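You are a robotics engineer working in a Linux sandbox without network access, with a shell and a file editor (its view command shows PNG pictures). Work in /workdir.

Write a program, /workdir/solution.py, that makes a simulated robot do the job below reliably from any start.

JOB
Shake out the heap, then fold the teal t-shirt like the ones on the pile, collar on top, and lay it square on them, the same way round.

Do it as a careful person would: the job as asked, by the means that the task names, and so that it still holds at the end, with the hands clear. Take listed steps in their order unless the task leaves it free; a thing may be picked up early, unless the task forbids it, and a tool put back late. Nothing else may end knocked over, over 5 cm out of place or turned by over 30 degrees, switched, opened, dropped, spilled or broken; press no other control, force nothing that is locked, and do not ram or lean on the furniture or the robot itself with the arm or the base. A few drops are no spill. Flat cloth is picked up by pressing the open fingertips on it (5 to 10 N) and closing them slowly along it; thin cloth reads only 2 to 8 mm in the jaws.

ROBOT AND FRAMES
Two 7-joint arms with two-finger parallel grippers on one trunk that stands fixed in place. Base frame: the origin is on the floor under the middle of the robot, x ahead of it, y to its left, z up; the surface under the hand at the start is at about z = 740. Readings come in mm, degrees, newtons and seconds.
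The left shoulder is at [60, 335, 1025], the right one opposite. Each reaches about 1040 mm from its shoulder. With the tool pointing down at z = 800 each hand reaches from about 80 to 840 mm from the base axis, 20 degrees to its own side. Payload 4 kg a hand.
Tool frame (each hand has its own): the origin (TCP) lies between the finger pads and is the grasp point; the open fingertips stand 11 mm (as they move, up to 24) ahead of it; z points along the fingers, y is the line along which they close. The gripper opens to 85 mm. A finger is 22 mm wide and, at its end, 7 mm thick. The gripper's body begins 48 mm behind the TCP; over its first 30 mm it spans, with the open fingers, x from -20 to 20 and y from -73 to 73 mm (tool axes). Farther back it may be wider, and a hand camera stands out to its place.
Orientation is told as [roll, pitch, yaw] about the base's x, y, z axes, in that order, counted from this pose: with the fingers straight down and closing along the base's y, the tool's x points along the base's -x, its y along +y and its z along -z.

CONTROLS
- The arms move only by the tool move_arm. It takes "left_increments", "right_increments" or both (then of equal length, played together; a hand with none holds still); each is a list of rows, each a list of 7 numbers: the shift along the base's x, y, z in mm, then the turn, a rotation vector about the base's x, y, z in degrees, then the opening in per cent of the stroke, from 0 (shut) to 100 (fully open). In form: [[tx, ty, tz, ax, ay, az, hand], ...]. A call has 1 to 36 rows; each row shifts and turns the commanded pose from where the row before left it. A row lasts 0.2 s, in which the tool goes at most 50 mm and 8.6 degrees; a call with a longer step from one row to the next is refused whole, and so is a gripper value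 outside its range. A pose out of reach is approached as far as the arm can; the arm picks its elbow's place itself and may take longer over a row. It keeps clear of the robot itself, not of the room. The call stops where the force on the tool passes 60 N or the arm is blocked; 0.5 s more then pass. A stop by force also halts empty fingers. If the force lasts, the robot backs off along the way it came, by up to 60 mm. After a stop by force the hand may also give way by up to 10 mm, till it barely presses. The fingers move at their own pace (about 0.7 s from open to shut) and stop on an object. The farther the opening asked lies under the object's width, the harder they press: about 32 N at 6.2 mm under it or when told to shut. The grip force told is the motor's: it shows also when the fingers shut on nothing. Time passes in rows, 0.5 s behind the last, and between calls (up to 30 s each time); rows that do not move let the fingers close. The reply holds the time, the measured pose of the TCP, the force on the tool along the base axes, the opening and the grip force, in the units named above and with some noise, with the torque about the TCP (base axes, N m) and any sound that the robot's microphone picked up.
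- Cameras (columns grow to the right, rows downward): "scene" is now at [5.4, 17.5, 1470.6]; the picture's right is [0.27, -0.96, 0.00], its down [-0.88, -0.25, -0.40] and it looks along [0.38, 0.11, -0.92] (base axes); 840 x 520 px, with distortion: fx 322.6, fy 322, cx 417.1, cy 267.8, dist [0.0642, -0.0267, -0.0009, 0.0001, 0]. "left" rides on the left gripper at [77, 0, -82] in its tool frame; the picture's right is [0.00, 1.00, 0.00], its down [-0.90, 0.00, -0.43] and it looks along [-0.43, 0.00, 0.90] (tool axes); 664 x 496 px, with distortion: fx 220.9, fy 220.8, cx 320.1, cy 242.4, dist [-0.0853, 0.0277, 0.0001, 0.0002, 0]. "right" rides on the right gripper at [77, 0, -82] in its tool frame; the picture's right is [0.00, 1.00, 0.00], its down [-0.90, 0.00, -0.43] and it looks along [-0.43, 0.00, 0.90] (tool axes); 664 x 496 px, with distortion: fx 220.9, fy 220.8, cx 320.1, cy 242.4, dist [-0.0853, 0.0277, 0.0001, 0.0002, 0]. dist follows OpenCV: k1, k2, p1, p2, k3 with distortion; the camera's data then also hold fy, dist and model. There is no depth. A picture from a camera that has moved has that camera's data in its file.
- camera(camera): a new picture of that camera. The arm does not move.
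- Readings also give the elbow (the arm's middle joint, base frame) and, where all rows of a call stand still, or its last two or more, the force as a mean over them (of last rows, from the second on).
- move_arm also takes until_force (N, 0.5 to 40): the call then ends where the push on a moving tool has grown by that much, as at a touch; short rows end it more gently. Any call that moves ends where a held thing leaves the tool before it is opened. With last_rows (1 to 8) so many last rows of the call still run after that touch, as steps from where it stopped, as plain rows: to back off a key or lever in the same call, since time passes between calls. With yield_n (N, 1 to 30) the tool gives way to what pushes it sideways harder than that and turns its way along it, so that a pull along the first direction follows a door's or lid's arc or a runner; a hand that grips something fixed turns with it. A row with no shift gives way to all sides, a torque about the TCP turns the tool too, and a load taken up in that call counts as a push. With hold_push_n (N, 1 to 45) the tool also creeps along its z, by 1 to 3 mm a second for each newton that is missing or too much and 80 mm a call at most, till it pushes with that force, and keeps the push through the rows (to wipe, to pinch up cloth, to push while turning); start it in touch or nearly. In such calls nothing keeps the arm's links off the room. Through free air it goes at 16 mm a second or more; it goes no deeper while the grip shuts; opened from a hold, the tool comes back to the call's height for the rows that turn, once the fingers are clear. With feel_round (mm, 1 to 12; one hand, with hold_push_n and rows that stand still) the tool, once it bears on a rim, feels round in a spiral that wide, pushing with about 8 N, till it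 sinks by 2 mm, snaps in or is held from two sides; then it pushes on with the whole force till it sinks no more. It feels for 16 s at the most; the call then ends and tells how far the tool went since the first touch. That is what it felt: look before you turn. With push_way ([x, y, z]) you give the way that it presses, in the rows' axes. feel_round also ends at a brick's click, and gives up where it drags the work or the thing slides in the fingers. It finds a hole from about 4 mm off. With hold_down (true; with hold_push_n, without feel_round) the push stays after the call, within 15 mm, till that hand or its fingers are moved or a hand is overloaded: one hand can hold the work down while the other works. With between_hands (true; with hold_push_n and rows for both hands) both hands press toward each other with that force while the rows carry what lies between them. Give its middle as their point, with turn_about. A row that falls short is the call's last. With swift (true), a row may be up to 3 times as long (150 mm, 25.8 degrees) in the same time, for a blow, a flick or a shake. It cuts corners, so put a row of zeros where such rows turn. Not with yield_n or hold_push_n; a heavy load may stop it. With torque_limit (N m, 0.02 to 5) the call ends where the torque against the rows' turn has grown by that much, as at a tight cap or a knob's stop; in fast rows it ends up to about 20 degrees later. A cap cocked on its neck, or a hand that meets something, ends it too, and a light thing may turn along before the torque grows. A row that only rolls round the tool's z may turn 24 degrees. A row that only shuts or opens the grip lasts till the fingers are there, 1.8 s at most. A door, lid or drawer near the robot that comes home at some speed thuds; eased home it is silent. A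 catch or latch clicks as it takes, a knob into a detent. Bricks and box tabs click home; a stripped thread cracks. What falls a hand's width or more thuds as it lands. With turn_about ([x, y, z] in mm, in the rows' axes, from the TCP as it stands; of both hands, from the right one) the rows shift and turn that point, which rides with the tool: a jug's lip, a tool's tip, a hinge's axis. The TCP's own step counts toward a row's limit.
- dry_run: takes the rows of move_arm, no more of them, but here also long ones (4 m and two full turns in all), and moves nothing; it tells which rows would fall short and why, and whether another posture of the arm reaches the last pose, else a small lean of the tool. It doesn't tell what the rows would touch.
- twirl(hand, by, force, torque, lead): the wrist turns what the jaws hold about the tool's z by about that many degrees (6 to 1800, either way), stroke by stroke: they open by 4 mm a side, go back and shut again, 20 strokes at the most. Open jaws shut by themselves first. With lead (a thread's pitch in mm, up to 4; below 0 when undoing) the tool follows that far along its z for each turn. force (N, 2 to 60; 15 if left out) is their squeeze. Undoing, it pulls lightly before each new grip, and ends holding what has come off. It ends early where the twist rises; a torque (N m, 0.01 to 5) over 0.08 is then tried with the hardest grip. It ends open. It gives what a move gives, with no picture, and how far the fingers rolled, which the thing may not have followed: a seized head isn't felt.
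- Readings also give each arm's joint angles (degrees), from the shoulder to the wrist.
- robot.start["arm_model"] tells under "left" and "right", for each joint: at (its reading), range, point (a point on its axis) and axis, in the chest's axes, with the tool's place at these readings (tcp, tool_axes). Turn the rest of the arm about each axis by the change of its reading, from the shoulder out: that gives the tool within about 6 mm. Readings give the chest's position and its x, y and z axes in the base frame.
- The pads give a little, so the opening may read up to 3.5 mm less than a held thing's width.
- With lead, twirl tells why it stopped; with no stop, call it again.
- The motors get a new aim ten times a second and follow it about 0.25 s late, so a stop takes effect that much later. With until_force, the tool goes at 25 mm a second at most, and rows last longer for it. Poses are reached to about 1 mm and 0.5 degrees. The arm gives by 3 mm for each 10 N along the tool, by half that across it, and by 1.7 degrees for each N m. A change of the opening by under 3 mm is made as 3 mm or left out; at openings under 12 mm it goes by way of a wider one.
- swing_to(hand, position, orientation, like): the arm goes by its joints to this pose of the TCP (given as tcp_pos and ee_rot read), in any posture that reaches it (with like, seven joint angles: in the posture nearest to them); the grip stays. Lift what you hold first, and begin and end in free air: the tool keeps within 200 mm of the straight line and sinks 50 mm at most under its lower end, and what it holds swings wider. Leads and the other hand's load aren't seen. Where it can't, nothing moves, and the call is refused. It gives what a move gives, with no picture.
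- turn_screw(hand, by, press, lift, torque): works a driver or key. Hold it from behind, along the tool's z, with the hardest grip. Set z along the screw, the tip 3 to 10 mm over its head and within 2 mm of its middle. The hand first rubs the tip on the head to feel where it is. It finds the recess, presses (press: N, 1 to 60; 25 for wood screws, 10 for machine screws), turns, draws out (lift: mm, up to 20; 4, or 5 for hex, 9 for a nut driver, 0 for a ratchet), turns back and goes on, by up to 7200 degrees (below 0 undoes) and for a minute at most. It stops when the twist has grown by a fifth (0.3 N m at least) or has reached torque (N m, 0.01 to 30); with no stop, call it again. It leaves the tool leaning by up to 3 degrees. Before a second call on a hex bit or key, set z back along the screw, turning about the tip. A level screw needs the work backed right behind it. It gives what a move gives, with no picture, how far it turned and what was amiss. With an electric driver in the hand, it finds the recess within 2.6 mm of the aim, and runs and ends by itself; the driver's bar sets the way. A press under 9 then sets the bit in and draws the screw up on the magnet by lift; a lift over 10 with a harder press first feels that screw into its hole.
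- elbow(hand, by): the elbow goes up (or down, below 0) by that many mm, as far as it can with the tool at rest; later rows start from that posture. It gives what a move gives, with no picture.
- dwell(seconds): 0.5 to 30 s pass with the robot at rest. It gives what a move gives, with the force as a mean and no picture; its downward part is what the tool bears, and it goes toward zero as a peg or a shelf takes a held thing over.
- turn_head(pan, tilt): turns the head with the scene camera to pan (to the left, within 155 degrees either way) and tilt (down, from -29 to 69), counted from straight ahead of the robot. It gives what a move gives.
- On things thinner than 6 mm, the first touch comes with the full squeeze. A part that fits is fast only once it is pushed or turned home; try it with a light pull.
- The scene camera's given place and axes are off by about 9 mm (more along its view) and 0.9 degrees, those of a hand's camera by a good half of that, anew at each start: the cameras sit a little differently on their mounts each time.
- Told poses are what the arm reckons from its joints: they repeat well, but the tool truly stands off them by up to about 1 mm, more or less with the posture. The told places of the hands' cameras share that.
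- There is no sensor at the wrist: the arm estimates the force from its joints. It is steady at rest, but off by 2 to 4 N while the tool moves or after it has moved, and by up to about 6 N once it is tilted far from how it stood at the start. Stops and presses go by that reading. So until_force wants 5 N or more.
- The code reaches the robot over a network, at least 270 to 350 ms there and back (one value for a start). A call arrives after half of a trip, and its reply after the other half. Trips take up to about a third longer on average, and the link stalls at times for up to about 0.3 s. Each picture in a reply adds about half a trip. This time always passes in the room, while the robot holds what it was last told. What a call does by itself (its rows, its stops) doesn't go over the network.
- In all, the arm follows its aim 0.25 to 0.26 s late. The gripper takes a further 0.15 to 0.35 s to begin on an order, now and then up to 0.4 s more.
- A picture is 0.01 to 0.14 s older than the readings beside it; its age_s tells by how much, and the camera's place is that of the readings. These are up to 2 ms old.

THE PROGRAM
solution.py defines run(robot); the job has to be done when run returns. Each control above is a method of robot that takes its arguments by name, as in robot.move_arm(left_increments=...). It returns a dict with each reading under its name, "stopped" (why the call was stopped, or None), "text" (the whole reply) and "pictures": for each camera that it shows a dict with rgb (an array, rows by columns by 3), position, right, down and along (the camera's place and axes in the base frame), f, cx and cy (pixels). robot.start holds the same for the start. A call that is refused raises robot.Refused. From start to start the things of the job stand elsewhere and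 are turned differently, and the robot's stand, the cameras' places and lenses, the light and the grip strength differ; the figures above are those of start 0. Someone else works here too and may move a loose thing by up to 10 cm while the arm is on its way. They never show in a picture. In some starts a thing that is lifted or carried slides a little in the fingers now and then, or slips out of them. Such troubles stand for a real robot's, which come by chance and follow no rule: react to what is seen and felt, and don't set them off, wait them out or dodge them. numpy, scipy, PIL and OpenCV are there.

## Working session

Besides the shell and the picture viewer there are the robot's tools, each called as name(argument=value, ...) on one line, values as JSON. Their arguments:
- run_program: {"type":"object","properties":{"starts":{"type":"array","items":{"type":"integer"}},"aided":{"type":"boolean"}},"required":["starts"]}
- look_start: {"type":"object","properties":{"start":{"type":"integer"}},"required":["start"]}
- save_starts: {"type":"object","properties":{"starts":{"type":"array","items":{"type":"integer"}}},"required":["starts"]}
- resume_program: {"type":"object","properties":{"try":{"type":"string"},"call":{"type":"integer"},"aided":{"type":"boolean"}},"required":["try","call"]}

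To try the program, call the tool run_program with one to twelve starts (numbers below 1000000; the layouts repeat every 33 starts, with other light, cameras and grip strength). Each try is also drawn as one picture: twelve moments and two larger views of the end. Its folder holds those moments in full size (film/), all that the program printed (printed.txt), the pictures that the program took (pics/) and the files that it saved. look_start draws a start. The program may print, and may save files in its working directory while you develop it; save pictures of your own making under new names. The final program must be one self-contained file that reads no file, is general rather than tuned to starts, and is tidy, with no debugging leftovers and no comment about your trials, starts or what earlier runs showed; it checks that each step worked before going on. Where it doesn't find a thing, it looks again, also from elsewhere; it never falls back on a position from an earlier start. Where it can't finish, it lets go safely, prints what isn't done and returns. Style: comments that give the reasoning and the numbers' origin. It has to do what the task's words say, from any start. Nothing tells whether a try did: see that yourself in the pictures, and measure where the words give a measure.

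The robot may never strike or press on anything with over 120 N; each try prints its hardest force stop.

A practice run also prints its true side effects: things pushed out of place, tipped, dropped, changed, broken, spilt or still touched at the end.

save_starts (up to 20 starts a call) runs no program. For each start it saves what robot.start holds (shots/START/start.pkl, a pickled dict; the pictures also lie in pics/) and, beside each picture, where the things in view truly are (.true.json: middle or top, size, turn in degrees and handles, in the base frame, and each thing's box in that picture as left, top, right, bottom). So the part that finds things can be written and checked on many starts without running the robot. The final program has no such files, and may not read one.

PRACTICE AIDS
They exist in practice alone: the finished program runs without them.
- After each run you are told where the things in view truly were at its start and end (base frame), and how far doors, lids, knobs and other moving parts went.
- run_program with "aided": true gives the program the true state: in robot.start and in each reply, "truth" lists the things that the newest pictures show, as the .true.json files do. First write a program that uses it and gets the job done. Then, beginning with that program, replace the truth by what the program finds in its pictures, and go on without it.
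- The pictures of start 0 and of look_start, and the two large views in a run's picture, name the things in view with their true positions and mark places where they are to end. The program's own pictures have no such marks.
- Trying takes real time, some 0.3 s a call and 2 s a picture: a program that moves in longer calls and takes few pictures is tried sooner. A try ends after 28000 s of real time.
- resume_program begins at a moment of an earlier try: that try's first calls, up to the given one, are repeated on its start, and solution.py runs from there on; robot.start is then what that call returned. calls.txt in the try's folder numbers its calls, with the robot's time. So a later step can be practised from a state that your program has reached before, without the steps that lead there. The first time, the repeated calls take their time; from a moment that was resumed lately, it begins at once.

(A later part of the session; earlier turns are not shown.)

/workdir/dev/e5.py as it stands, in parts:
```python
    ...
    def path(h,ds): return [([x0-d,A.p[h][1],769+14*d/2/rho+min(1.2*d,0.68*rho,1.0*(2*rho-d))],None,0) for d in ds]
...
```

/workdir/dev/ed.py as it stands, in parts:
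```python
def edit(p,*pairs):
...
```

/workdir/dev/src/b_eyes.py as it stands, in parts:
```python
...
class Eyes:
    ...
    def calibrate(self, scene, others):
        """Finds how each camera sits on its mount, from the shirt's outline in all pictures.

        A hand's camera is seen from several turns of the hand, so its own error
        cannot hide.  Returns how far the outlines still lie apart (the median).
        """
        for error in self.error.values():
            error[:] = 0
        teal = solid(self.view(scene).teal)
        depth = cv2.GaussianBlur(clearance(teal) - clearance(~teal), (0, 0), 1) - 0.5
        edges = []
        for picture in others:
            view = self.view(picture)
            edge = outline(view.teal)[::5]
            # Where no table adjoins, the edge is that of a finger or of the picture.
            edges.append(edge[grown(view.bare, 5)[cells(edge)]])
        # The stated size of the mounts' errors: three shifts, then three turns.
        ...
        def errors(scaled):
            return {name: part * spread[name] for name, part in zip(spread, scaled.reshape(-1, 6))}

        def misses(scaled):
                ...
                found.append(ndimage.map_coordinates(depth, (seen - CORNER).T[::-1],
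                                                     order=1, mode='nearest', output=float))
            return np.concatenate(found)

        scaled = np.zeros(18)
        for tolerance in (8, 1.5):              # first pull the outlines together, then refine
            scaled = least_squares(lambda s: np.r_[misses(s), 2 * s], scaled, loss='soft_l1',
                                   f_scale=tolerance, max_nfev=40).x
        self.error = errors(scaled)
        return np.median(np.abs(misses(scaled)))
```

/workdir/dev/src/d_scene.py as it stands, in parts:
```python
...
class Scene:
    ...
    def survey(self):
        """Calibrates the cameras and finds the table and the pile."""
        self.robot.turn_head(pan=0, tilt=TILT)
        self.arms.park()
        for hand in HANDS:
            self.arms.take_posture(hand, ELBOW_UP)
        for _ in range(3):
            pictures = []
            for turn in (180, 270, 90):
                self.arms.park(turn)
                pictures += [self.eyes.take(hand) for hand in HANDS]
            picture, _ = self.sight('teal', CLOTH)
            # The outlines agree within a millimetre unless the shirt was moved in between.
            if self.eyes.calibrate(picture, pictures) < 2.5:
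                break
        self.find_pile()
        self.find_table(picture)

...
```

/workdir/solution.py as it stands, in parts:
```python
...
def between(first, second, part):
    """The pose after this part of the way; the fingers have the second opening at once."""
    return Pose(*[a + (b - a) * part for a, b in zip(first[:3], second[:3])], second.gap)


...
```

```bash
cd /workdir/dev; cat src/e_job.py; cat build.py
```

```text
# ------------------------------------------------------------------ choosing grips

# point: on the cloth's edge.  inward: the way onto the cloth.  depth: how far on it the inner
# finger stands.  turn: about the size of the hand's yaw.  level: what the fingers come down to.
Grip = namedtuple('Grip', 'point inward depth turn lean level', defaults=[(0, 0), TABLE])


def edge_point(mask, near, inward):
    """Where a finger (22 mm wide) that comes along inward past near first meets the cloth."""
    line = Frame(np.asarray(near, float), heading(inward))
    along, across = np.meshgrid(np.arange(-45, 46), np.arange(-10, 11), indexing='ij')
    met = mask[cells(line.to_base(np.stack([along, across], axis=-1)))].mean(axis=1) > 0.3
    if met[0] or not met.any():
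        raise Failed(f'there is no edge of the shirt near {np.round(near)}')
    return line.to_base([met.argmax() - 45, 0])


def corner_point(shirt, near, toward):
    """The outline's outermost point toward a direction, about near; all in the shirt's axes."""
    edge = shirt.frame.to_own(outline(shirt.mask))
    edge = edge[np.linalg.norm(edge - near, axis=1) < 45]
    if not len(edge):
        raise Failed('a corner of the shirt is not where its outline says')
    reach = edge @ toward
    return edge[reach > reach.max() - 2].mean(axis=0)


def farthest_apart(points):
    """The two of the points that lie farthest apart, the left one first."""
    pair = points[list(np.unravel_index(cdist(points, points).argmax(), 2 * [len(points)]))]
    return pair[np.argsort(-pair[:, 1])]


def extent(shirt):
    return np.linalg.norm(np.subtract(*farthest_apart(outline(shirt.mask)[::3])))


def by_shoulders(shirt):
    """The shirt's frame if its shoulders show, else None.  Lying flat, they fit within 6 mm."""
    if shirt.misfit < OPEN:
        return shirt.frame
    frame, misfit = fit_part(shirt.mask, (365, -220), (365, 220))
    return frame if misfit < 6 else None


def by_hem(shirt):
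    """The same for the hem, whose corners curl a little more."""
    frame, misfit = fit_part(shirt.mask, (130, HEM_CORNER[1]), (130, -HEM_CORNER[1]))
    return frame if misfit < 9 else None


def shoulder_grips(shirt):
    frame, grips = by_shoulders(shirt) or shirt.frame, {}
    for hand in HANDS:
        side = SIDE[hand] * np.sign(unit(frame.angle)[0])
        inward = -unit(frame.angle + side * SLOPE)
        near = frame.to_base(np.multiply(SHOULDER, [1, side]))
        turn = 90 + SIDE[hand] * nearest_turn(frame.angle, 0, 180)
        grips[hand] = Grip(edge_point(shirt.mask, near, inward), inward, 24, turn)
    return grips


def hem_grips(shirt):
    """Slantwise on the hem's corners, where front and back are sewn together."""
    shirt, grips = shirt._replace(frame=by_hem(shirt) or shirt.frame), {}
    for hand in HANDS:
        side = SIDE[hand] * np.sign(unit(shirt.frame.angle)[0])
        corner = corner_point(shirt, np.multiply(HEM_CORNER, [1, side]), [-1, side])
        inward = unit(shirt.frame.angle - side * 45)
        grips[hand] = Grip(shirt.frame.to_base(corner), inward, 32, 100)
    return grips


def tip_grip(shirt, tip):
    """On a point that stands out of the outline, closing toward the cloth next to it."""
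    cloth = points_of(shirt.mask)
    nearby = cloth[np.linalg.norm(cloth - tip, axis=1) < 50].mean(axis=0)
    return Grip(tip, unit(heading(nearby - tip)), 32, 180)


# The hem's side folds spring open while the packet hangs.  So that they stay hidden under the
# collar's half, the creases slant inward by this angle: 12 mm from the sleeve's tip to the hem.
TAPER = 2


def folded_outline(half, sides=(-1, 1), hem=0):
    """The shirt's outline once these sides are folded in to half and the hem up at this u."""
    u, v = dense(OPEN_SHIRT).T
    u = np.maximum(u, hem)
    crease = half - np.tan(np.radians(TAPER)) * (SLEEVE_TIP[0] - u)
    for side in sides:
        v = side * np.minimum(side * v, crease)
    return np.c_[u, v]


# ------------------------------------------------------------------ the job

class Job:
    def __init__(self, robot):
        self.arms = Arms(robot)
        self.scene = Scene(robot, self.arms)
        self.left_to_do = ['shaking out', 'folding', 'laying on the pile']

    def work(self):
        """Whatever goes amiss, the shirt is let go and shaken out afresh."""
        self.scene.survey()
        stages = list(zip(self.left_to_do, (self.shake_out, self.fold, self.lay_on_pile)))
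        blocked_before = False
        for rounds_left in reversed(range(8)):
            try:
                for done, (_, stage) in enumerate(stages):
                    self.left_to_do = [name for name, _ in stages[done:]]
                    stage()
                off = self.scene.check_on_pile()
                print(f'The shirt lies folded on the pile, within {off:.0f} mm of edges and size.')
                return
            except (Failed, Blocked) as why:
                if not rounds_left or (blocked_before and isinstance(why, Blocked)):
                    raise
                blocked_before |= isinstance(why, Blocked)
                print(f'Beginning again, as {why}.')
                self.let_go()

    def let_go(self):
        """Lowers what the hands hold onto free table, opens them and parks them."""
        now = {hand: self.arms.pose(hand) for hand in HANDS}
        holding = [now[hand].tips for hand in HANDS if self.arms.holds(hand)]
        if holding:
            x, y, z = np.mean(holding, axis=0)
            ways = [(0, 0, TABLE + 25 - z)]
            if z > TABLE + 200 or y < self.scene.pile_outline()[:, 1].max():
                # Clear of the pile, then down along a slope, so that the cloth lies drawn out.
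                high, aside = max(0, TABLE + 290 - z), -np.mean([p.tips[1] for p in now.values()])
                ways = [(0, 0, high), (600 - x, aside, high), (400 - x, aside, TABLE + 25 - z)]
            steps = [{hand: shifted(now[hand], way) for hand in HANDS} for way in ways]
            with suppress(Failed):      # cloth that slips out on the way is let go as well
                self.arms.move(*steps, pace=30)
        self.arms.release({hand: np.zeros(2) for hand in HANDS}, gap=AJAR)
        self.arms.withdraw()

    # -------------------------------------------------------------- gripping

    def set_down(self, targets, force, watch=True):
        """Presses the fingertips on the cloth; returns False if it was seen to move meanwhile."""
        self.arms.approach(targets)
        if watch and not self.scene.undisturbed():
            return False
        self.arms.move(targets)
        self.arms.press(targets, force)
        return not watch or self.scene.undisturbed()

    def pinch(self, grips, force=7, margin=14, watch=True):
        """Takes hold of the cloth's edge, the outer finger beginning margin before it.

        Returns whether all hands hold; if not, they are open again.
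        """
        span, down = max(grip.depth for grip in grips.values()) + margin, {}
        for hand, grip in grips.items():
            yaw = nearest_turn(heading(grip.inward) - 90, SIDE[hand] * grip.turn, 180)
            middle = grip.point + grip.inward * (grip.depth - span / 2)
            lean = self.scene.lean_off_walls([middle], yaw, grip.lean)
            down[hand] = pose(middle, grip.level + 7, yaw, lean, span)
        if not self.set_down(down, force, watch):
            return False
        self.arms.sweep_shut({hand: grip.inward for hand, grip in grips.items()}, force)
        if all(map(self.arms.holds, grips)):
            return True
        self.arms.release({hand: -grip.inward for hand, grip in grips.items()})
        return False

    def take_hold(self, look, choose_grips, **options):
        """Looks, chooses the grips and pinches, until all hands hold."""
        for _ in range(4):
            shirt = look()
            grips = choose_grips(shirt)
            if self.pinch(grips, **options):
                return shirt, grips
            print('The shirt was moved or the fingers missed it; looking again.')
            self.arms.withdraw()
        raise Failed('the fingers do not get hold of the shirt')

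    def free_edge(self, shirt):
        """The points of the shirt's outline at which a hand has room."""
        edge, table = outline(shirt.mask)[::3], self.scene.table
        edge = edge[np.all((edge > (table.front + 40, table.right + 90))
                           & (edge < (table.back - 60, table.left - 60)), axis=1)]
        if not len(edge):
            raise Failed('the shirt lies where the hands have no room')
        return edge

    def end_grips(self, shirt):
        ends = farthest_apart(self.free_edge(shirt))
        return {hand: tip_grip(shirt, end) for hand, end in zip(HANDS, ends)}

    def single_grip(self, shirt):
        """On the shirt's left end.  A compact heap is so tall that only the side toward the
        camera shows where it truly is."""
        edge, middle = self.free_edge(shirt), middle_of(shirt.mask)
        tip = farthest_apart(edge)[0]
        if extent(shirt) < 330:
            away = edge @ unit(heading(middle))
            tip = edge[(np.linalg.norm(edge - middle, axis=1) - 0.6 * away).argmax()]
        # Fingers that open 46 mm may come down on the pile.
        on_pile = grown(painted(self.scene.pile_outline()), 30)[cells(tip)]
        grip = tip_grip(shirt, tip)._replace(level=self.scene.pile.top if on_pile else TABLE)
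        return {'left' if tip[1] > -100 else 'right': grip}

    # -------------------------------------------------------------- shaking out

    def shake_out(self):
        """Leaves the shirt smooth and face down, its collar near.

        Hung from any point, a shirt's lowest point is a hem corner or a sleeve; hung from that,
        it is the opposite one.  Hung from both, it mostly lays its shoulders or its hem flat.
        """
        hung_by = None
        for moves in range(16):
            self.arms.park(90)
            shirt = self.scene.find_shirt()
            # Hung by the shoulders, it lands face down only if it now lies face up with the
            # collar far or face down with the collar near.  One hand swaps its left and right.
            backward = shirt.misfit < OPEN and shirt.face_up != (abs(shirt.frame.angle) < 90)
            if hung_by == 'shoulders' and shirt.misfit < OPEN and not backward:
                if moves > 1:       # it was a heap, whose outline calibrates the cameras poorly
                    self.scene.survey()
                return self.smooth()
            if hung_by != 'shoulders' and not backward and by_shoulders(shirt):
                # The held edges are turned toward the robot: the collar flops that way and so
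                # lands face down too.  4 mm more on each side takes the sag out of the cloth.
                hung_by = 'shoulders'
                self.hang(shoulder_grips, turn=90 - SLOPE, wider=4)
            elif hung_by != 'hem' and not backward and by_hem(shirt):
                hung_by = 'hem'
                self.hang(hem_grips, turn=90, wider=2, scale=1.18)      # it hangs 430 mm, not 365
            elif hung_by == 'one hand' and extent(shirt) > 450:
                # Hem corner and sleeve lie 545 mm apart, less what curls at either end.
                hung_by = 'ends'
                self.hang(self.end_grips, turn=180, wider=-8)
            else:
                hung_by = 'one hand'
                self.draw_out()
        raise Failed('the heap does not come open')

    def draw_out(self):
        """Shakes the shirt in one hand and lays it slantwise, its lowest point far on the left."""
        (hand,) = self.take_hold(self.scene.find_shirt, self.single_grip, watch=False)[1]
        table, other = self.scene.table, OTHER[hand]
        begin = np.array([table.back - 70, table.left - 100 if hand == 'left' else 40])
        end = np.array([table.front + 170, -100])

        def at(part, height):
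            return {hand: pose(begin + part * (end - begin), TABLE + height, SIDE[hand] * 135)}

        # The left hand has less room to step aside, for the cabinet; the right one may first
        # have to lift the shirt over the pile.
        aside, up = (-200, 60) if hand == 'left' else (60, 260)
        self.arms.move({other: shifted(self.arms.parked(other), [0, aside, 0])})
        self.arms.carry({hand: shifted(self.arms.pose(hand), [0, 0, up])}, pace=30)
        self.arms.carry(at(0.25, 570), at(0.2, 540), at(0.25, 570), at(0, 560))
        self.arms.carry(at(0, 520), at(0.32, 410), at(0.6, 280), at(0.8, 150), at(0.95, 50),
                        at(1, 15), pace=35)
        self.arms.release({hand: unit(heading(end - begin))})
        self.arms.withdraw()

    def hang(self, choose_grips, turn, wider, scale=1):
        """Lifts the shirt with both hands, shakes it and draws it down toward the robot."""
        self.take_hold(self.scene.find_shirt, choose_grips)
        held, table = {hand: self.arms.pose(hand) for hand in HANDS}, self.scene.table
        across = held['left'].tips - held['right'].tips
        half = np.linalg.norm(across) / 2 + wider
        yaw = {hand: nearest_turn(SIDE[hand] * turn, now.yaw + 90 - heading(across), 180)
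               for hand, now in held.items()}
        # As near the middle as leaves room for a finger between the sleeve and the pile,
        # and for a hand between the other sleeve and the cabinet.
        middle = min(max(0, self.scene.pile_outline()[:, 1].max() + SLEEVE_TIP[1] + 40),
                     table.left - SLEEVE_TIP[1] - 80)

        def at(from_wall, height, lean=0):
            return {hand: pose((table.back - scale * from_wall, middle + SIDE[hand] * half),
                               TABLE + scale * height, yaw[hand], (lean, 0)) for hand in HANDS}

        self.arms.carry({hand: shifted(now, [0, 0, 40]) for hand, now in held.items()}, pace=21)
        # It hangs 365 mm below the fingers.  They point ahead, or the wrists would be out of reach.
        self.arms.carry(at(255, 440, 30), *[at(225, 410, 30), at(255, 440, 30)] * 2)
        # The hem touches down before the wall.  From there the hands stay so far from it that
        # the cloth is just taut and draws the hem along by some 6 cm, which smooths it.
        self.arms.carry(at(62, 395, 42), at(62, 372, 42), at(112, 340, 36), at(175, 300, 28),
                        at(274, 240, 15), pace=30)
        self.arms.carry(at(337, 180, 8), at(402, 110), at(450, 40), at(470, 10), pace=28)
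        self.arms.release({hand: np.array([-0.3, 0]) for hand in HANDS})
        self.arms.withdraw()

    def smooth(self):
        """The part above the grips flops over while the shirt hangs and lands with a pleat behind
        it.  One hand holds the hem down while the other draws that pleat out at the neck; then
        both stroke the shoulders toward the robot and a little apart."""
        self.arms.park(180)
        for _ in range(6):
            shirt = self.scene.expect('an open shirt', OPEN_SHIRT, OPEN)
            way = unit(shirt.frame.angle)
            hem = edge_point(shirt.mask, shirt.frame.origin, way)
            neck = edge_point(shirt.mask, shirt.frame.to_base(NECK) - 10 * way, -way)
            slack = NECK[0] - (neck - hem) @ way
            if slack > 7:
                targets = {'left': pose(hem + 70 * way, TABLE + 6, 180, (12, 0), 66),
                           'right': pose(neck - 30 * way, TABLE + 6, -180, gap=66)}
                # The knit gives a little; stretched much further it rises in wrinkles lengthwise.
                shifts = {'left': 0 * way, 'right': (slack + 6) * way}
            else:
                shoulders = {hand: shirt.frame.to_base([420, -SIDE[hand] * 115]) for hand in HANDS}
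                targets = {hand: pose(edge_point(shirt.mask, near, -way) - 34 * way,
                                      TABLE + 8, SIDE[hand] * 180, gap=50)
                           for hand, near in shoulders.items()}
                # This also brings the hem to where both hands reach it with upright fingers.
                travel = max(15, hem[0] - (self.scene.table.back - 142))
                shifts = {hand: travel * way + (0, SIDE[hand] * 5) for hand in HANDS}
            stroked = self.set_down(targets, 6)
            if stroked:
                self.arms.stroke(shifts, 6)
                self.arms.lift_off(HANDS)
            self.arms.withdraw()
            if stroked and slack <= 7:
                return
        raise Failed('the shirt does not lie smooth')

    # -------------------------------------------------------------- folding

    def fold(self):
        # The side folds open by a few millimetres when the packet is lifted.
        half = self.scene.pile.width / 2 - 2
        # The sleeve's seam makes a wide bend that takes up 13 mm more cloth than the hem's.
        self.fold_side('left', OPEN_SHIRT, half + 1, half + 14)
        # The second sleeve lies on the first, so it sags and opens its fold by about as much
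        # while the packet hangs.  Its hem keeps better than the first and needs less slant.
        self.fold_side('right', folded_outline(half, sides=[-1]), half + 5, half + 3)
        self.fold_hem(folded_outline(half))

    def fold_side(self, far, shape, hem_crease, sleeve_crease):
        """Folds one side in.  The hand of that side takes the hem's corner, the other the sleeve;
        each swings about a crease that passes the sleeve this far from the middle."""
        near = OTHER[far]
        side = -SIDE[far]       # with the collar near, v runs to the robot's right

        def look():
            # The near arm crosses under the far one, whose elbow makes room for it.
            self.arms.park(180)
            self.arms.take_posture(far, ELBOW_OUT)
            return self.scene.expect('a shirt that lies flat', shape, 30)

        def ends(shirt):
            inward = unit(shirt.frame.angle - side * (90 - TAPER))
            hem = corner_point(shirt, np.multiply(HEM_CORNER, [1, side]), [-1, side])
            tip = corner_point(shirt, np.multiply(SLEEVE_TIP, [1, side]), [0, side])
            # The whole width of the finger is to be on the cloth; the sleeve's tip is pointed.
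            return {far: Grip(edge_point(shirt.mask, shirt.frame.to_base(hem + [18, 0]), inward),
                              inward, 22, 180, (15, 0)),
                    near: Grip(shirt.frame.to_base(tip), inward, 30, 180)}

        shirt, grips = self.take_hold(look, ends)
        crease = {far: hem_crease, near: sleeve_crease}
        held = {hand: self.arms.pose(hand) for hand in grips}

        def swung(angle):
            """On an ellipse, so that the flap stays slack and does not lift the rest.  The fingers
            tip toward the crease, as the flap hangs from them."""
            step = {}
            for hand, now in held.items():
                (cosine, sine), inward = unit(angle), grips[hand].inward
                on_crease = shirt.frame.to_base([SLEEVE_TIP[0], side * crease[hand]])
                radius = (on_crease - now.tips[:2]) @ inward
                tipped = min(angle / 3, 25 if hand == near else 15)
                step[hand] = pose(now.tips[:2] + inward * radius * (1 - cosine),
                                  TABLE + 7 + 11 * angle / 180 + 0.75 * radius * sine, now.yaw,
                                  grips[hand].lean - inward * tipped)
            return step

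        self.arms.carry(*map(swung, range(15, 91, 15)))
        self.arms.carry(*map(swung, range(105, 181, 15)))
        self.arms.release({hand: grip.inward for hand, grip in grips.items()})
        self.arms.withdraw()

    def fold_hem(self, shape):
        """Folds the hem up to just short of the neck, where it stays hidden."""
        depth = 38      # the hem's four layers need a deep grip

        def look():
            return self.scene.expect('a strip', shape, 25, CLOTH + 4)

        def hem(shirt):
            inward, across = shirt.frame.axes
            # The hands stand as near each other as their bodies allow, leaning apart.  Leaning
            # ahead keeps the outer finger on the table while the inner one is on the cloth.
            near = {hand: shirt.frame.to_base([0, -SIDE[hand] * 56]) for hand in HANDS}
            return {hand: Grip(edge_point(shirt.mask, near[hand], inward), inward, depth, 270,
                               6 * SIDE[hand] * across + 8 * inward, TABLE + 3) for hand in HANDS}

        self.arms.park(270)
        shirt, grips = self.take_hold(look, hem, force=9, margin=16)
        way = unit(shirt.frame.angle)
        neck = edge_point(shirt.mask, shirt.frame.to_base(NECK), -way)
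        held = {hand: self.arms.pose(hand) for hand in HANDS}
        # The hem lands past the fingers by the grip's depth; 11 mm short of the neck, it makes
        # the packet as long as those on the pile.
        length = (neck - (held['left'].tips + held['right'].tips)[:2] / 2) @ way - depth - 11

        def swung(part):
            """Low enough for the strip to stay slack; it ends above the folded sleeves."""
            gone = part * length
            height = 7 + 21 * part + min(1.2 * gone, 0.34 * length, length - gone)
            return {hand: pose(now.tips[:2] + way * gone, TABLE + height, now.yaw, grips[hand].lean)
                    for hand, now in held.items()}

        self.arms.carry(*map(swung, (0.05, 0.285, 0.5)), pace=30)
        self.arms.carry(*map(swung, (0.66, 1)), pace=30)
        self.arms.release({hand: way for hand in HANDS}, sweep=45)
        self.arms.withdraw()

    # -------------------------------------------------------------- laying on the pile

    def lay_on_pile(self):
        """Lifts the packet by its fold, which holds all its layers, and draws it onto the pile."""
        scene, fold = self.scene, NECK[0] / 2
        shape = folded_outline(scene.pile.width / 2, hem=fold)

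        def look():
            return scene.expect('a packet', shape, 25, CLOTH + 8)

        def fold_grips(shirt):
            inward = unit(shirt.frame.angle)
            near = {hand: shirt.frame.to_base([fold, -SIDE[hand] * 62]) for hand in HANDS}
            edges = {hand: edge_point(shirt.mask, near[hand], inward) for hand in HANDS}
            # Grips on a line square to the packet let it hang straight.
            middle = (edges['left'] + edges['right']) / 2
            return {hand: Grip(edge + inward * ((middle - edge) @ inward), inward, 34, 270,
                               5 * inward) for hand, edge in edges.items()}

        shirt, _ = self.take_hold(look, fold_grips, force=9, margin=18)
        left, right = [self.arms.pose(hand).tips[:2] for hand in HANDS]
        start = Frame((left + right) / 2, nearest_turn(shirt.frame.angle + 180, 0))
        half = np.linalg.norm(left - right) / 2
        along = start.to_own(points_of(shirt.mask))[:, 0]
        hanging, length = -along.min(), np.ptp(along)

        def at(frame, u, z, v=0, lean=(0, 0)):
            return {hand: pose(frame.to_base([u, v + SIDE[hand] * half]), z,
                               frame.angle + SIDE[hand] * 270, lean) for hand in HANDS}

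        def over_pile(part, height):
            """The hands after this part of their way along the pile.  The collar is set down
            12 mm too far and drawn home, so that it trails and does not curl under."""
            frame = scene.pile.frame
            lean = scene.lean_off_walls(frame.to_base([[130, -half], [-140, -half]]), yaw=-270)
            # The collar hangs aside the way the fingers point: by 4 mm as the left hand leans
            # to reach so far, and by 0.4 mm more for each degree that both lean to the wall.
            aside = (4 - 0.4 * lean[1]) * (1 - part)
            u = length / 2 + 12 - part * (hanging + 12)
            return at(frame, u, scene.pile.top + height, aside, lean)

        self.arms.carry(at(start, -5, TABLE + 40), at(start, -25, TABLE + 100), pace=30)
        self.arms.carry(at(start, -70, TABLE + 190), pace=30)
        for _ in range(4):
            # Once with the whole pile in view, and again at the last moment.
            self.arms.carry(at(start, -70, TABLE + 290), pace=30)
            scene.pile_stands(scene.eyes.take('scene'))
            self.arms.carry(over_pile(-0.05, hanging + 50), over_pile(-0.05, hanging + 20), pace=35)
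            if scene.pile_stands(scene.eyes.take('scene')):
                break
        else:
            raise Failed('the pile does not stay in one place')
        # On an arc that keeps the packet just taut; it is 20 mm thick at the fold.
        self.arms.carry(over_pile(0.1, hanging - 16), over_pile(0.525, 0.6 * hanging), pace=20)
        self.arms.carry(over_pile(0.875, 48), over_pile(1, 20), pace=20)
        nearer = -unit(scene.pile.frame.angle)
        self.arms.release({hand: nearer for hand in HANDS}, gap=AJAR, sweep=30)
        self.arms.withdraw()


def run(robot):
    job = Job(robot)
    try:
        job.work()
    except (Failed, Blocked, robot.Refused) as why:
        print(f'Not done: {", ".join(job.left_to_do)}; {why}.')
        try:
            job.let_go()
        except (Failed, Blocked, robot.Refused):
            job.arms.open_in_place()
"""build.py final | build.py [from=RUN call=N] [first=K] [last=K] [script=FILE]"""
import sys,glob,pickle
src=''.join(open(p).read() for p in sorted(glob.glob('/workdir/dev/src/*.py')))
if sys.argv[1:]!=['final']:
    A=dict(a.split('=') for a in sys.argv[1:]); C={k:int(A[k]) for k in('most','call') if k in A}
    if 'from' in A: C['state']=pickle.load(open(f"/workdir/runs/{A[chr(102)+chr(114)+chr(111)+chr(109)]}/state.pkl",'rb'))
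    if 'script' in A: C['script']=open(A['script']).read()
    src+=f'\nCFG={C!r}\n'+open('/workdir/dev/wrap.py').read()
open('/workdir/solution.py','w').write(src); compile(src,'s','exec')
```

```bash
cd /workdir/dev; cat ed.py; cat > /tmp/e1.py <<'EOF'
import sys; sys.path.insert(0,'/workdir/dev')
from ed import edit
edit('/workdir/dev/src/b_eyes.py',
('''        cannot hide.  Returns how far the outlines still lie apart (the median).
        """
        for error in self.error.values():
            error[:] = 0
''','''        cannot hide.  Returns whether the outlines could be brought to agree; if
        not, the errors known before are kept.
        """
        before, self.error = self.error, dict.fromkeys(self.error, np.zeros(6))
'''),
('''        self.error = errors(scaled)
        return np.median(np.abs(misses(scaled)))
''','''        # They agree within a millimetre, unless the shirt is not flat or was moved in between.
        agree = np.median(np.abs(misses(scaled))) < 2.5
        self.error = errors(scaled) if agree else before
        return agree
'''))
edit('/workdir/dev/src/d_scene.py',
('''            # The outlines agree within a millimetre unless the shirt was moved in between.
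            if self.eyes.calibrate(picture, pictures) < 2.5:
''','''            if self.eyes.calibrate(picture, pictures):
'''))
EOF
python3 /tmp/e1.py; diff -r src old/v057; python3 build.py final; wc -l ../solution.py; python3 -m pyflakes ../solution.py; awk 'length>100' ../solution.py; cat fb.py
```

```text
def edit(p,*pairs):
    p='/workdir/dev/'+p; s=open(p).read()
    for a,b in pairs:
        if isinstance(a,tuple):
            assert s.count(a[0])==1,(a,s.count(a[0])); i=s.index(a[0]); j=s.index(a[1],i); s=s[:i]+b+s[j:]
        else:
            assert s.count(a)==1,(a,s.count(a)); s=s.replace(a,b)
    open(p,'w').write(s)
Only in old/v057: solution.final
1193 ../solution.py
"""fb.py RUNGLOB... : final build: the right hand's last picture, from above, and its first one of the pile"""
exec(open('/workdir/dev/off.py').read())
ims=[]
for d in sum([sorted(glob.glob(f'/workdir/runs/{a}*')) for a in sys.argv[1:]],[]):
    run=os.path.basename(d); E=Eyes(None)
    R=[os.path.basename(p)[:3] for p in sorted(glob.glob(f'{d}/pics/*_right.png')) if not os.path.basename(p).startswith('000')]
    before,after=pic(run,R[3]),pic(run,R[-1]); E.view(pic(run,R[0]))
    pink=solid(E.view(before,771).pink); F,mis=fit_outline(pink,FOLDED_SHIRT,range(0,360,30))
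    k=solid(E.view(after,800).teal); uv=F.to_own(points_of(k)); (cx,cy),(a,b),tt=cv2.minAreaRect(uv.astype('f4'))
    if tt>45: a,b,tt=b,a,tt-90
    print(f'{run:16s} u {uv[:,0].min():.0f}..{uv[:,0].max():.0f} v {uv[:,1].min():.0f}..{uv[:,1].max():.0f} rect {a:.0f}x{b:.0f} turn {tt:.1f} fill {k.sum()/a/b:.2f}')
    im,mp=patch(E.top_view(after,800),F,-140,140,-130,130,.8); cv2.polylines(im,[mp(F.to_own(outline(pink)))],True,(0,0,255),1)
    im=(255*(im/255.)**.75).astype('u1'); cv2.putText(im,run,(5,16),0,.55,(0,0,255),2); ims.append(im)
n=min(4,len(ims))
while len(ims)%n: ims.append(ims[0]*0)
cv2.imwrite('/workdir/dev/s.jpg',np.vstack([np.hstack(ims[i:i+n]) for i in range(0,len(ims),n)]),[1,88])Traceback (most recent call last):
  File "/tmp/e1.py", line 3, in <module>
    edit('/workdir/dev/src/b_eyes.py',
    ~~~~^^^^^^^^^^^^^^^^^^^^^^^^^^^^^^
    ('''        cannot hide.  Returns how far the outlines still lie apart (the median).
    ^^^^^^^^^^^^^^^^^^^^^^^^^^^^^^^^^^^^^^^^^^^^^^^^^^^^^^^^^^^^^^^^^^^^^^^^^^^^^^^^^^^^
    ...<13 lines>...
            return agree
            ^^^^^^^^^^^^
    '''))
    ^^^^^
  File "/workdir/dev/ed.py", line 2, in edit
    p='/workdir/dev/'+p; s=open(p).read()
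                           ~~~~^^^
FileNotFoundError: [Errno 2] No such file or directory: '/workdir/dev//workdir/dev/src/b_eyes.py'
python3.13: No module named pyflakes
```

run_program(starts=[2036,2037,2038,2039,2040,2041,2042,2043,2044,2045,2046,2047])

```text
start 2036: the program ran to its end; ended at 347 s after 188 calls; force stops 0; side effects: none; picture: runs/059_start2036/film.png
truly, at the start (base frame, mm): teal t-shirt middle [503.0, 7.0, 742.0], its own corners (two of the hem, then the upper outer ends) [[259.0, 155.0, 742.0], [286.0, -177.0, 742.0], [638.0, -235.0, 743.0], [597.0, 268.0, 743.0]], the middle of its top edge [705.0, 24.0, 742.0], 100% lying open; folded pink t-shirt middle [377.0, -377.0, 771.0], turned -76.0 degrees; folded yellow t-shirt middle [379.0, -379.0, 750.0], turned -79.0 degrees
truly, at the end (base frame, mm): teal t-shirt middle [369.0, -383.0, 795.0], its own corners (two of the hem, then the upper outer ends) [[436.0, -333.0, 786.0], [461.0, -413.0, 786.0], [420.0, -311.0, 791.0], [426.0, -419.0, 799.0]], the middle of its top edge [485.0, -364.0, 783.0], 28% lying open; folded pink t-shirt middle [377.0, -377.0, 771.0], turned -76.0 degrees; folded yellow t-shirt middle [379.0, -379.0, 750.0], turned -79.0 degrees
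The shirt lies folded on the pile, within 17 mm of edges and size.

start 2037: the program ran to its end; ended at 305 s after 170 calls; force stops 0; side effects: none; picture: runs/059_start2037/film.png
truly, at the start (base frame, mm): teal t-shirt middle [488.0, 9.0, 742.0], its own corners (two of the hem, then the upper outer ends) [[286.0, 210.0, 742.0], [233.0, -118.0, 742.0], [561.0, -258.0, 743.0], [642.0, 240.0, 743.0]], the middle of its top edge [688.0, -24.0, 742.0], 100% lying open; folded pink t-shirt middle [497.0, -398.0, 771.0], turned -99.0 degrees; folded yellow t-shirt middle [494.0, -412.0, 750.0], turned -101.0 degrees
truly, at the end (base frame, mm): teal t-shirt middle [494.0, -397.0, 794.0], its own corners (two of the hem, then the upper outer ends) [[569.0, -388.0, 787.0], [557.0, -442.0, 790.0], [555.0, -342.0, 800.0], [541.0, -456.0, 801.0]], the middle of its top edge [613.0, -420.0, 772.0], 28% lying open; folded pink t-shirt middle [497.0, -398.0, 771.0], turned -99.0 degrees; folded yellow t-shirt middle [494.0, -412.0, 750.0], turned -101.0 degrees
The shirt lies folded on the pile, within 12 mm of edges and size.

start 2038: the program ran to its end; ended at 343 s after 185 calls; force stops 0; side effects: none; picture: runs/059_start2038/film.png
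truly, at the start (base frame, mm): teal t-shirt middle [527.0, -58.0, 742.0], its own corners (two of the hem, then the upper outer ends) [[360.0, 173.0, 742.0], [255.0, -143.0, 742.0], [555.0, -333.0, 742.0], [715.0, 145.0, 743.0]], the middle of its top edge [719.0, -122.0, 742.0], 100% lying open; folded pink t-shirt middle [504.0, -513.0, 771.0], turned -80.0 degrees; folded yellow t-shirt middle [507.0, -515.0, 750.0], turned -82.0 degrees
truly, at the end (base frame, mm): teal t-shirt middle [499.0, -519.0, 794.0], its own corners (two of the hem, then the upper outer ends) [[567.0, -468.0, 788.0], [578.0, -547.0, 791.0], [558.0, -462.0, 792.0], [558.0, -559.0, 804.0]], the middle of its top edge [619.0, -501.0, 782.0], 29% lying open; folded pink t-shirt middle [504.0, -513.0, 771.0], turned -80.0 degrees; potato middle [400.0, 620.0, 1076.0], turned 8.0 degrees
The shirt lies folded on the pile, within 15 mm of edges and size.

start 2039: the program ran to its end; ended at 318 s after 169 calls; force stops 0; side effects: none; picture: runs/059_start2039/film.png
truly, at the start (base frame, mm): teal t-shirt middle [482.0, 41.0, 742.0], its own corners (two of the hem, then the upper outer ends) [[283.0, 245.0, 742.0], [225.0, -83.0, 742.0], [552.0, -227.0, 743.0], [638.0, 270.0, 743.0]], the middle of its top edge [682.0, 6.0, 742.0], 100% lying open; folded pink t-shirt middle [478.0, -386.0, 771.0], turned -93.0 degrees; folded yellow t-shirt middle [476.0, -397.0, 750.0], turned -95.0 degrees
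truly, at the end (base frame, mm): teal t-shirt middle [471.0, -389.0, 794.0], its own corners (two of the hem, then the upper outer ends) [[557.0, -360.0, 790.0], [551.0, -422.0, 786.0], [534.0, -333.0, 799.0], [510.0, -448.0, 804.0]], the middle of its top edge [588.0, -405.0, 783.0], 28% lying open; folded pink t-shirt middle [478.0, -386.0, 771.0], turned -93.0 degrees; folded yellow t-shirt middle [476.0, -397.0, 750.0], turned -95.0 degrees
The shirt lies folded on the pile, within 16 mm of edges and size.

start 2040: the program ran to its end; ended at 300 s after 171 calls; force stops 0; side effects: none; picture: runs/059_start2040/film.png
truly, at the start (base frame, mm): teal t-shirt middle [472.0, 108.0, 742.0], its own corners (two of the hem, then the upper outer ends) [[221.0, 242.0, 742.0], [265.0, -88.0, 742.0], [619.0, -127.0, 743.0], [552.0, 373.0, 743.0]], the middle of its top edge [673.0, 134.0, 742.0], 100% lying open; folded pink t-shirt middle [513.0, -355.0, 771.0], turned -100.0 degrees; folded yellow t-shirt middle [510.0, -368.0, 750.0], turned -102.0 degrees
truly, at the end (base frame, mm): teal t-shirt middle [505.0, -351.0, 795.0], its own corners (two of the hem, then the upper outer ends) [[581.0, -343.0, 789.0], [591.0, -413.0, 786.0], [589.0, -307.0, 797.0], [537.0, -416.0, 805.0]], the middle of its top edge [619.0, -359.0, 783.0], 27% lying open; folded pink t-shirt middle [513.0, -355.0, 771.0], turned -100.0 degrees; folded yellow t-shirt middle [510.0, -368.0, 750.0], turned -102.0 degrees
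The shirt lies folded on the pile, within 19 mm of edges and size.

start 2041: the program ran to its end; ended at 350 s after 188 calls; force stops 0; side effects: none; picture: runs/059_start2041/film.png
truly, at the start (base frame, mm): teal t-shirt middle [499.0, -7.0, 742.0], its own corners (two of the hem, then the upper outer ends) [[239.0, 109.0, 742.0], [306.0, -217.0, 742.0], [662.0, -231.0, 743.0], [560.0, 263.0, 743.0]], the middle of its top edge [698.0, 34.0, 742.0], 100% lying open; folded pink t-shirt middle [390.0, -417.0, 771.0], turned -84.0 degrees; folded yellow t-shirt middle [392.0, -422.0, 750.0], turned -87.0 degrees
truly, at the end (base frame, mm): teal t-shirt middle [383.0, -416.0, 794.0], its own corners (two of the hem, then the upper outer ends) [[448.0, -369.0, 791.0], [462.0, -428.0, 789.0], [430.0, -352.0, 791.0], [442.0, -460.0, 801.0]], the middle of its top edge [502.0, -401.0, 782.0], 28% lying open; folded pink t-shirt middle [390.0, -417.0, 771.0], turned -84.0 degrees; folded yellow t-shirt middle [392.0, -422.0, 750.0], turned -87.0 degrees
The shirt lies folded on the pile, within 17 mm of edges and size.

start 2042: the program ran to its end; ended at 322 s after 172 calls; force stops 0; side effects: none; picture: runs/059_start2042/film.png
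truly, at the start (base frame, mm): teal t-shirt middle [497.0, 72.0, 742.0], its own corners (two of the hem, then the upper outer ends) [[304.0, 282.0, 742.0], [237.0, -44.0, 742.0], [559.0, -197.0, 743.0], [657.0, 297.0, 741.0]], the middle of its top edge [696.0, 32.0, 742.0], 100% lying open; folded pink t-shirt middle [515.0, -367.0, 771.0], turned -82.0 degrees; folded yellow t-shirt middle [517.0, -371.0, 750.0], turned -84.0 degrees
truly, at the end (base frame, mm): teal t-shirt middle [512.0, -368.0, 795.0], its own corners (two of the hem, then the upper outer ends) [[578.0, -312.0, 787.0], [600.0, -416.0, 786.0], [573.0, -328.0, 794.0], [564.0, -402.0, 804.0]], the middle of its top edge [622.0, -348.0, 783.0], 28% lying open; folded pink t-shirt middle [515.0, -367.0, 771.0], turned -82.0 degrees; folded yellow t-shirt middle [517.0, -371.0, 750.0], turned -84.0 degrees
The shirt lies folded on the pile, within 12 mm of edges and size.

start 2043: the program ran to its end; ended at 327 s after 173 calls; force stops 0; side effects: none; picture: runs/059_start2043/film.png
truly, at the start (base frame, mm): teal t-shirt middle [491.0, 48.0, 742.0], its own corners (two of the hem, then the upper outer ends) [[281.0, 241.0, 742.0], [242.0, -90.0, 742.0], [575.0, -216.0, 743.0], [634.0, 285.0, 743.0]], the middle of its top edge [693.0, 24.0, 742.0], 100% lying open; folded pink t-shirt middle [377.0, -336.0, 771.0], turned -93.0 degrees; folded yellow t-shirt middle [375.0, -348.0, 750.0], turned -96.0 degrees
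truly, at the end (base frame, mm): teal t-shirt middle [368.0, -337.0, 794.0], its own corners (two of the hem, then the upper outer ends) [[436.0, -322.0, 796.0], [467.0, -374.0, 787.0], [423.0, -275.0, 794.0], [408.0, -388.0, 802.0]], the middle of its top edge [479.0, -349.0, 783.0], 26% lying open; folded pink t-shirt middle [377.0, -336.0, 771.0], turned -93.0 degrees; folded yellow t-shirt middle [375.0, -348.0, 750.0], turned -96.0 degrees
The shirt lies folded on the pile, within 9 mm of edges and size.

start 2044: the program ran to its end; ended at 365 s after 200 calls; force stops 0; side effects: none; picture: runs/059_start2044/film.png
truly, at the start (base frame, mm): teal t-shirt middle [462.0, -52.0, 742.0], its own corners (two of the hem, then the upper outer ends) [[228.0, 111.0, 742.0], [233.0, -222.0, 742.0], [580.0, -303.0, 743.0], [573.0, 202.0, 743.0]], the middle of its top edge [665.0, -49.0, 742.0], 100% lying open; folded pink t-shirt middle [445.0, -491.0, 771.0], turned -89.0 degrees; folded yellow t-shirt middle [444.0, -499.0, 750.0], turned -92.0 degrees
truly, at the end (base frame, mm): teal t-shirt middle [439.0, -490.0, 796.0], its own corners (two of the hem, then the upper outer ends) [[508.0, -471.0, 787.0], [524.0, -555.0, 789.0], [487.0, -428.0, 798.0], [485.0, -520.0, 801.0]], the middle of its top edge [553.0, -480.0, 783.0], 27% lying open; folded pink t-shirt middle [445.0, -491.0, 771.0], turned -89.0 degrees; folded yellow t-shirt middle [444.0, -499.0, 750.0], turned -92.0 degrees
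The shirt lies folded on the pile, within 8 mm of edges and size.

start 2045: the program ran to its end; ended at 337 s after 188 calls; force stops 0; side effects: none; picture: runs/059_start2045/film.png
truly, at the start (base frame, mm): teal t-shirt middle [495.0, 2.0, 742.0], its own corners (two of the hem, then the upper outer ends) [[251.0, 151.0, 742.0], [277.0, -181.0, 742.0], [629.0, -240.0, 743.0], [590.0, 263.0, 743.0]], the middle of its top edge [697.0, 18.0, 742.0], 100% lying open; folded pink t-shirt middle [519.0, -399.0, 771.0], turned -107.0 degrees; folded yellow t-shirt middle [515.0, -406.0, 750.0], turned -110.0 degrees
truly, at the end (base frame, mm): teal t-shirt middle [514.0, -401.0, 794.0], its own corners (two of the hem, then the upper outer ends) [[596.0, -403.0, 788.0], [579.0, -458.0, 785.0], [586.0, -372.0, 793.0], [550.0, -462.0, 802.0]], the middle of its top edge [624.0, -445.0, 782.0], 28% lying open; folded pink t-shirt middle [519.0, -399.0, 771.0], turned -107.0 degrees; folded yellow t-shirt middle [515.0, -406.0, 750.0], turned -110.0 degrees
The shirt lies folded on the pile, within 14 mm of edges and size.

start 2046: the program ran to its end; ended at 301 s after 170 calls; force stops 0; side effects: none; picture: runs/059_start2046/film.png
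truly, at the start (base frame, mm): teal t-shirt middle [502.0, 25.0, 742.0], its own corners (two of the hem, then the upper outer ends) [[279.0, 202.0, 742.0], [263.0, -131.0, 742.0], [605.0, -233.0, 743.0], [628.0, 271.0, 743.0]], the middle of its top edge [705.0, 15.0, 742.0], 100% lying open; folded pink t-shirt middle [537.0, -399.0, 771.0], turned -76.0 degrees; folded yellow t-shirt middle [539.0, -401.0, 750.0], turned -78.0 degrees
truly, at the end (base frame, mm): teal t-shirt middle [534.0, -404.0, 795.0], its own corners (two of the hem, then the upper outer ends) [[602.0, -354.0, 791.0], [631.0, -432.0, 786.0], [582.0, -338.0, 793.0], [598.0, -434.0, 802.0]], the middle of its top edge [647.0, -374.0, 782.0], 28% lying open; folded pink t-shirt middle [537.0, -399.0, 771.0], turned -76.0 degrees; folded yellow t-shirt middle [539.0, -401.0, 750.0], turned -78.0 degrees
The shirt lies folded on the pile, within 13 mm of edges and size.

start 2047: the program ran to its end; ended at 326 s after 188 calls; force stops 0; side effects: none; picture: runs/059_start2047/film.png
truly, at the start (base frame, mm): teal t-shirt middle [460.0, 59.0, 742.0], its own corners (two of the hem, then the upper outer ends) [[235.0, 234.0, 742.0], [223.0, -99.0, 742.0], [565.0, -198.0, 743.0], [584.0, 307.0, 743.0]], the middle of its top edge [663.0, 51.0, 742.0], 100% lying open; folded pink t-shirt middle [477.0, -346.0, 771.0], turned -111.0 degrees; folded yellow t-shirt middle [471.0, -350.0, 750.0], turned -113.0 degrees
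truly, at the end (base frame, mm): teal t-shirt middle [473.0, -347.0, 795.0], its own corners (two of the hem, then the upper outer ends) [[551.0, -352.0, 791.0], [549.0, -428.0, 786.0], [547.0, -320.0, 799.0], [492.0, -411.0, 800.0]], the middle of its top edge [575.0, -389.0, 783.0], 28% lying open; folded pink t-shirt middle [477.0, -346.0, 771.0], turned -111.0 degrees; folded yellow t-shirt middle [471.0, -350.0, 750.0], turned -113.0 degrees
The shirt lies folded on the pile, within 11 mm of edges and size.
```

```bash
cd /workdir/dev; python3 fb.py 059
```

```text
059_start2036    u -115..117 v -101..84 rect 230x183 turn -4.0 fill 0.89
059_start2037    u -109..114 v -88..85 rect 222x173 turn 1.3 fill 0.92
059_start2038    u -116..115 v -101..86 rect 231x186 turn -1.1 fill 0.89
059_start2039    u -114..116 v -99..81 rect 228x180 turn -2.4 fill 0.90
059_start2040    u -122..115 v -90..95 rect 230x185 turn 4.4 fill 0.89
059_start2041    u -121..116 v -88..96 rect 233x185 turn 2.0 fill 0.92
059_start2042    u -110..107 v -91..92 rect 215x183 turn 1.0 fill 0.87
059_start2043    u -114..112 v -95..90 rect 227x184 turn 0.6 fill 0.89
059_start2044    u -119..116 v -92..97 rect 234x188 turn 3.4 fill 0.91
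059_start2045    u -114..118 v -100..83 rect 230x183 turn -2.3 fill 0.90
059_start2046    u -117..118 v -103..92 rect 235x194 turn 1.7 fill 0.88
059_start2047    u -111..113 v -100..87 rect 224x187 turn -0.4 fill 0.90
```

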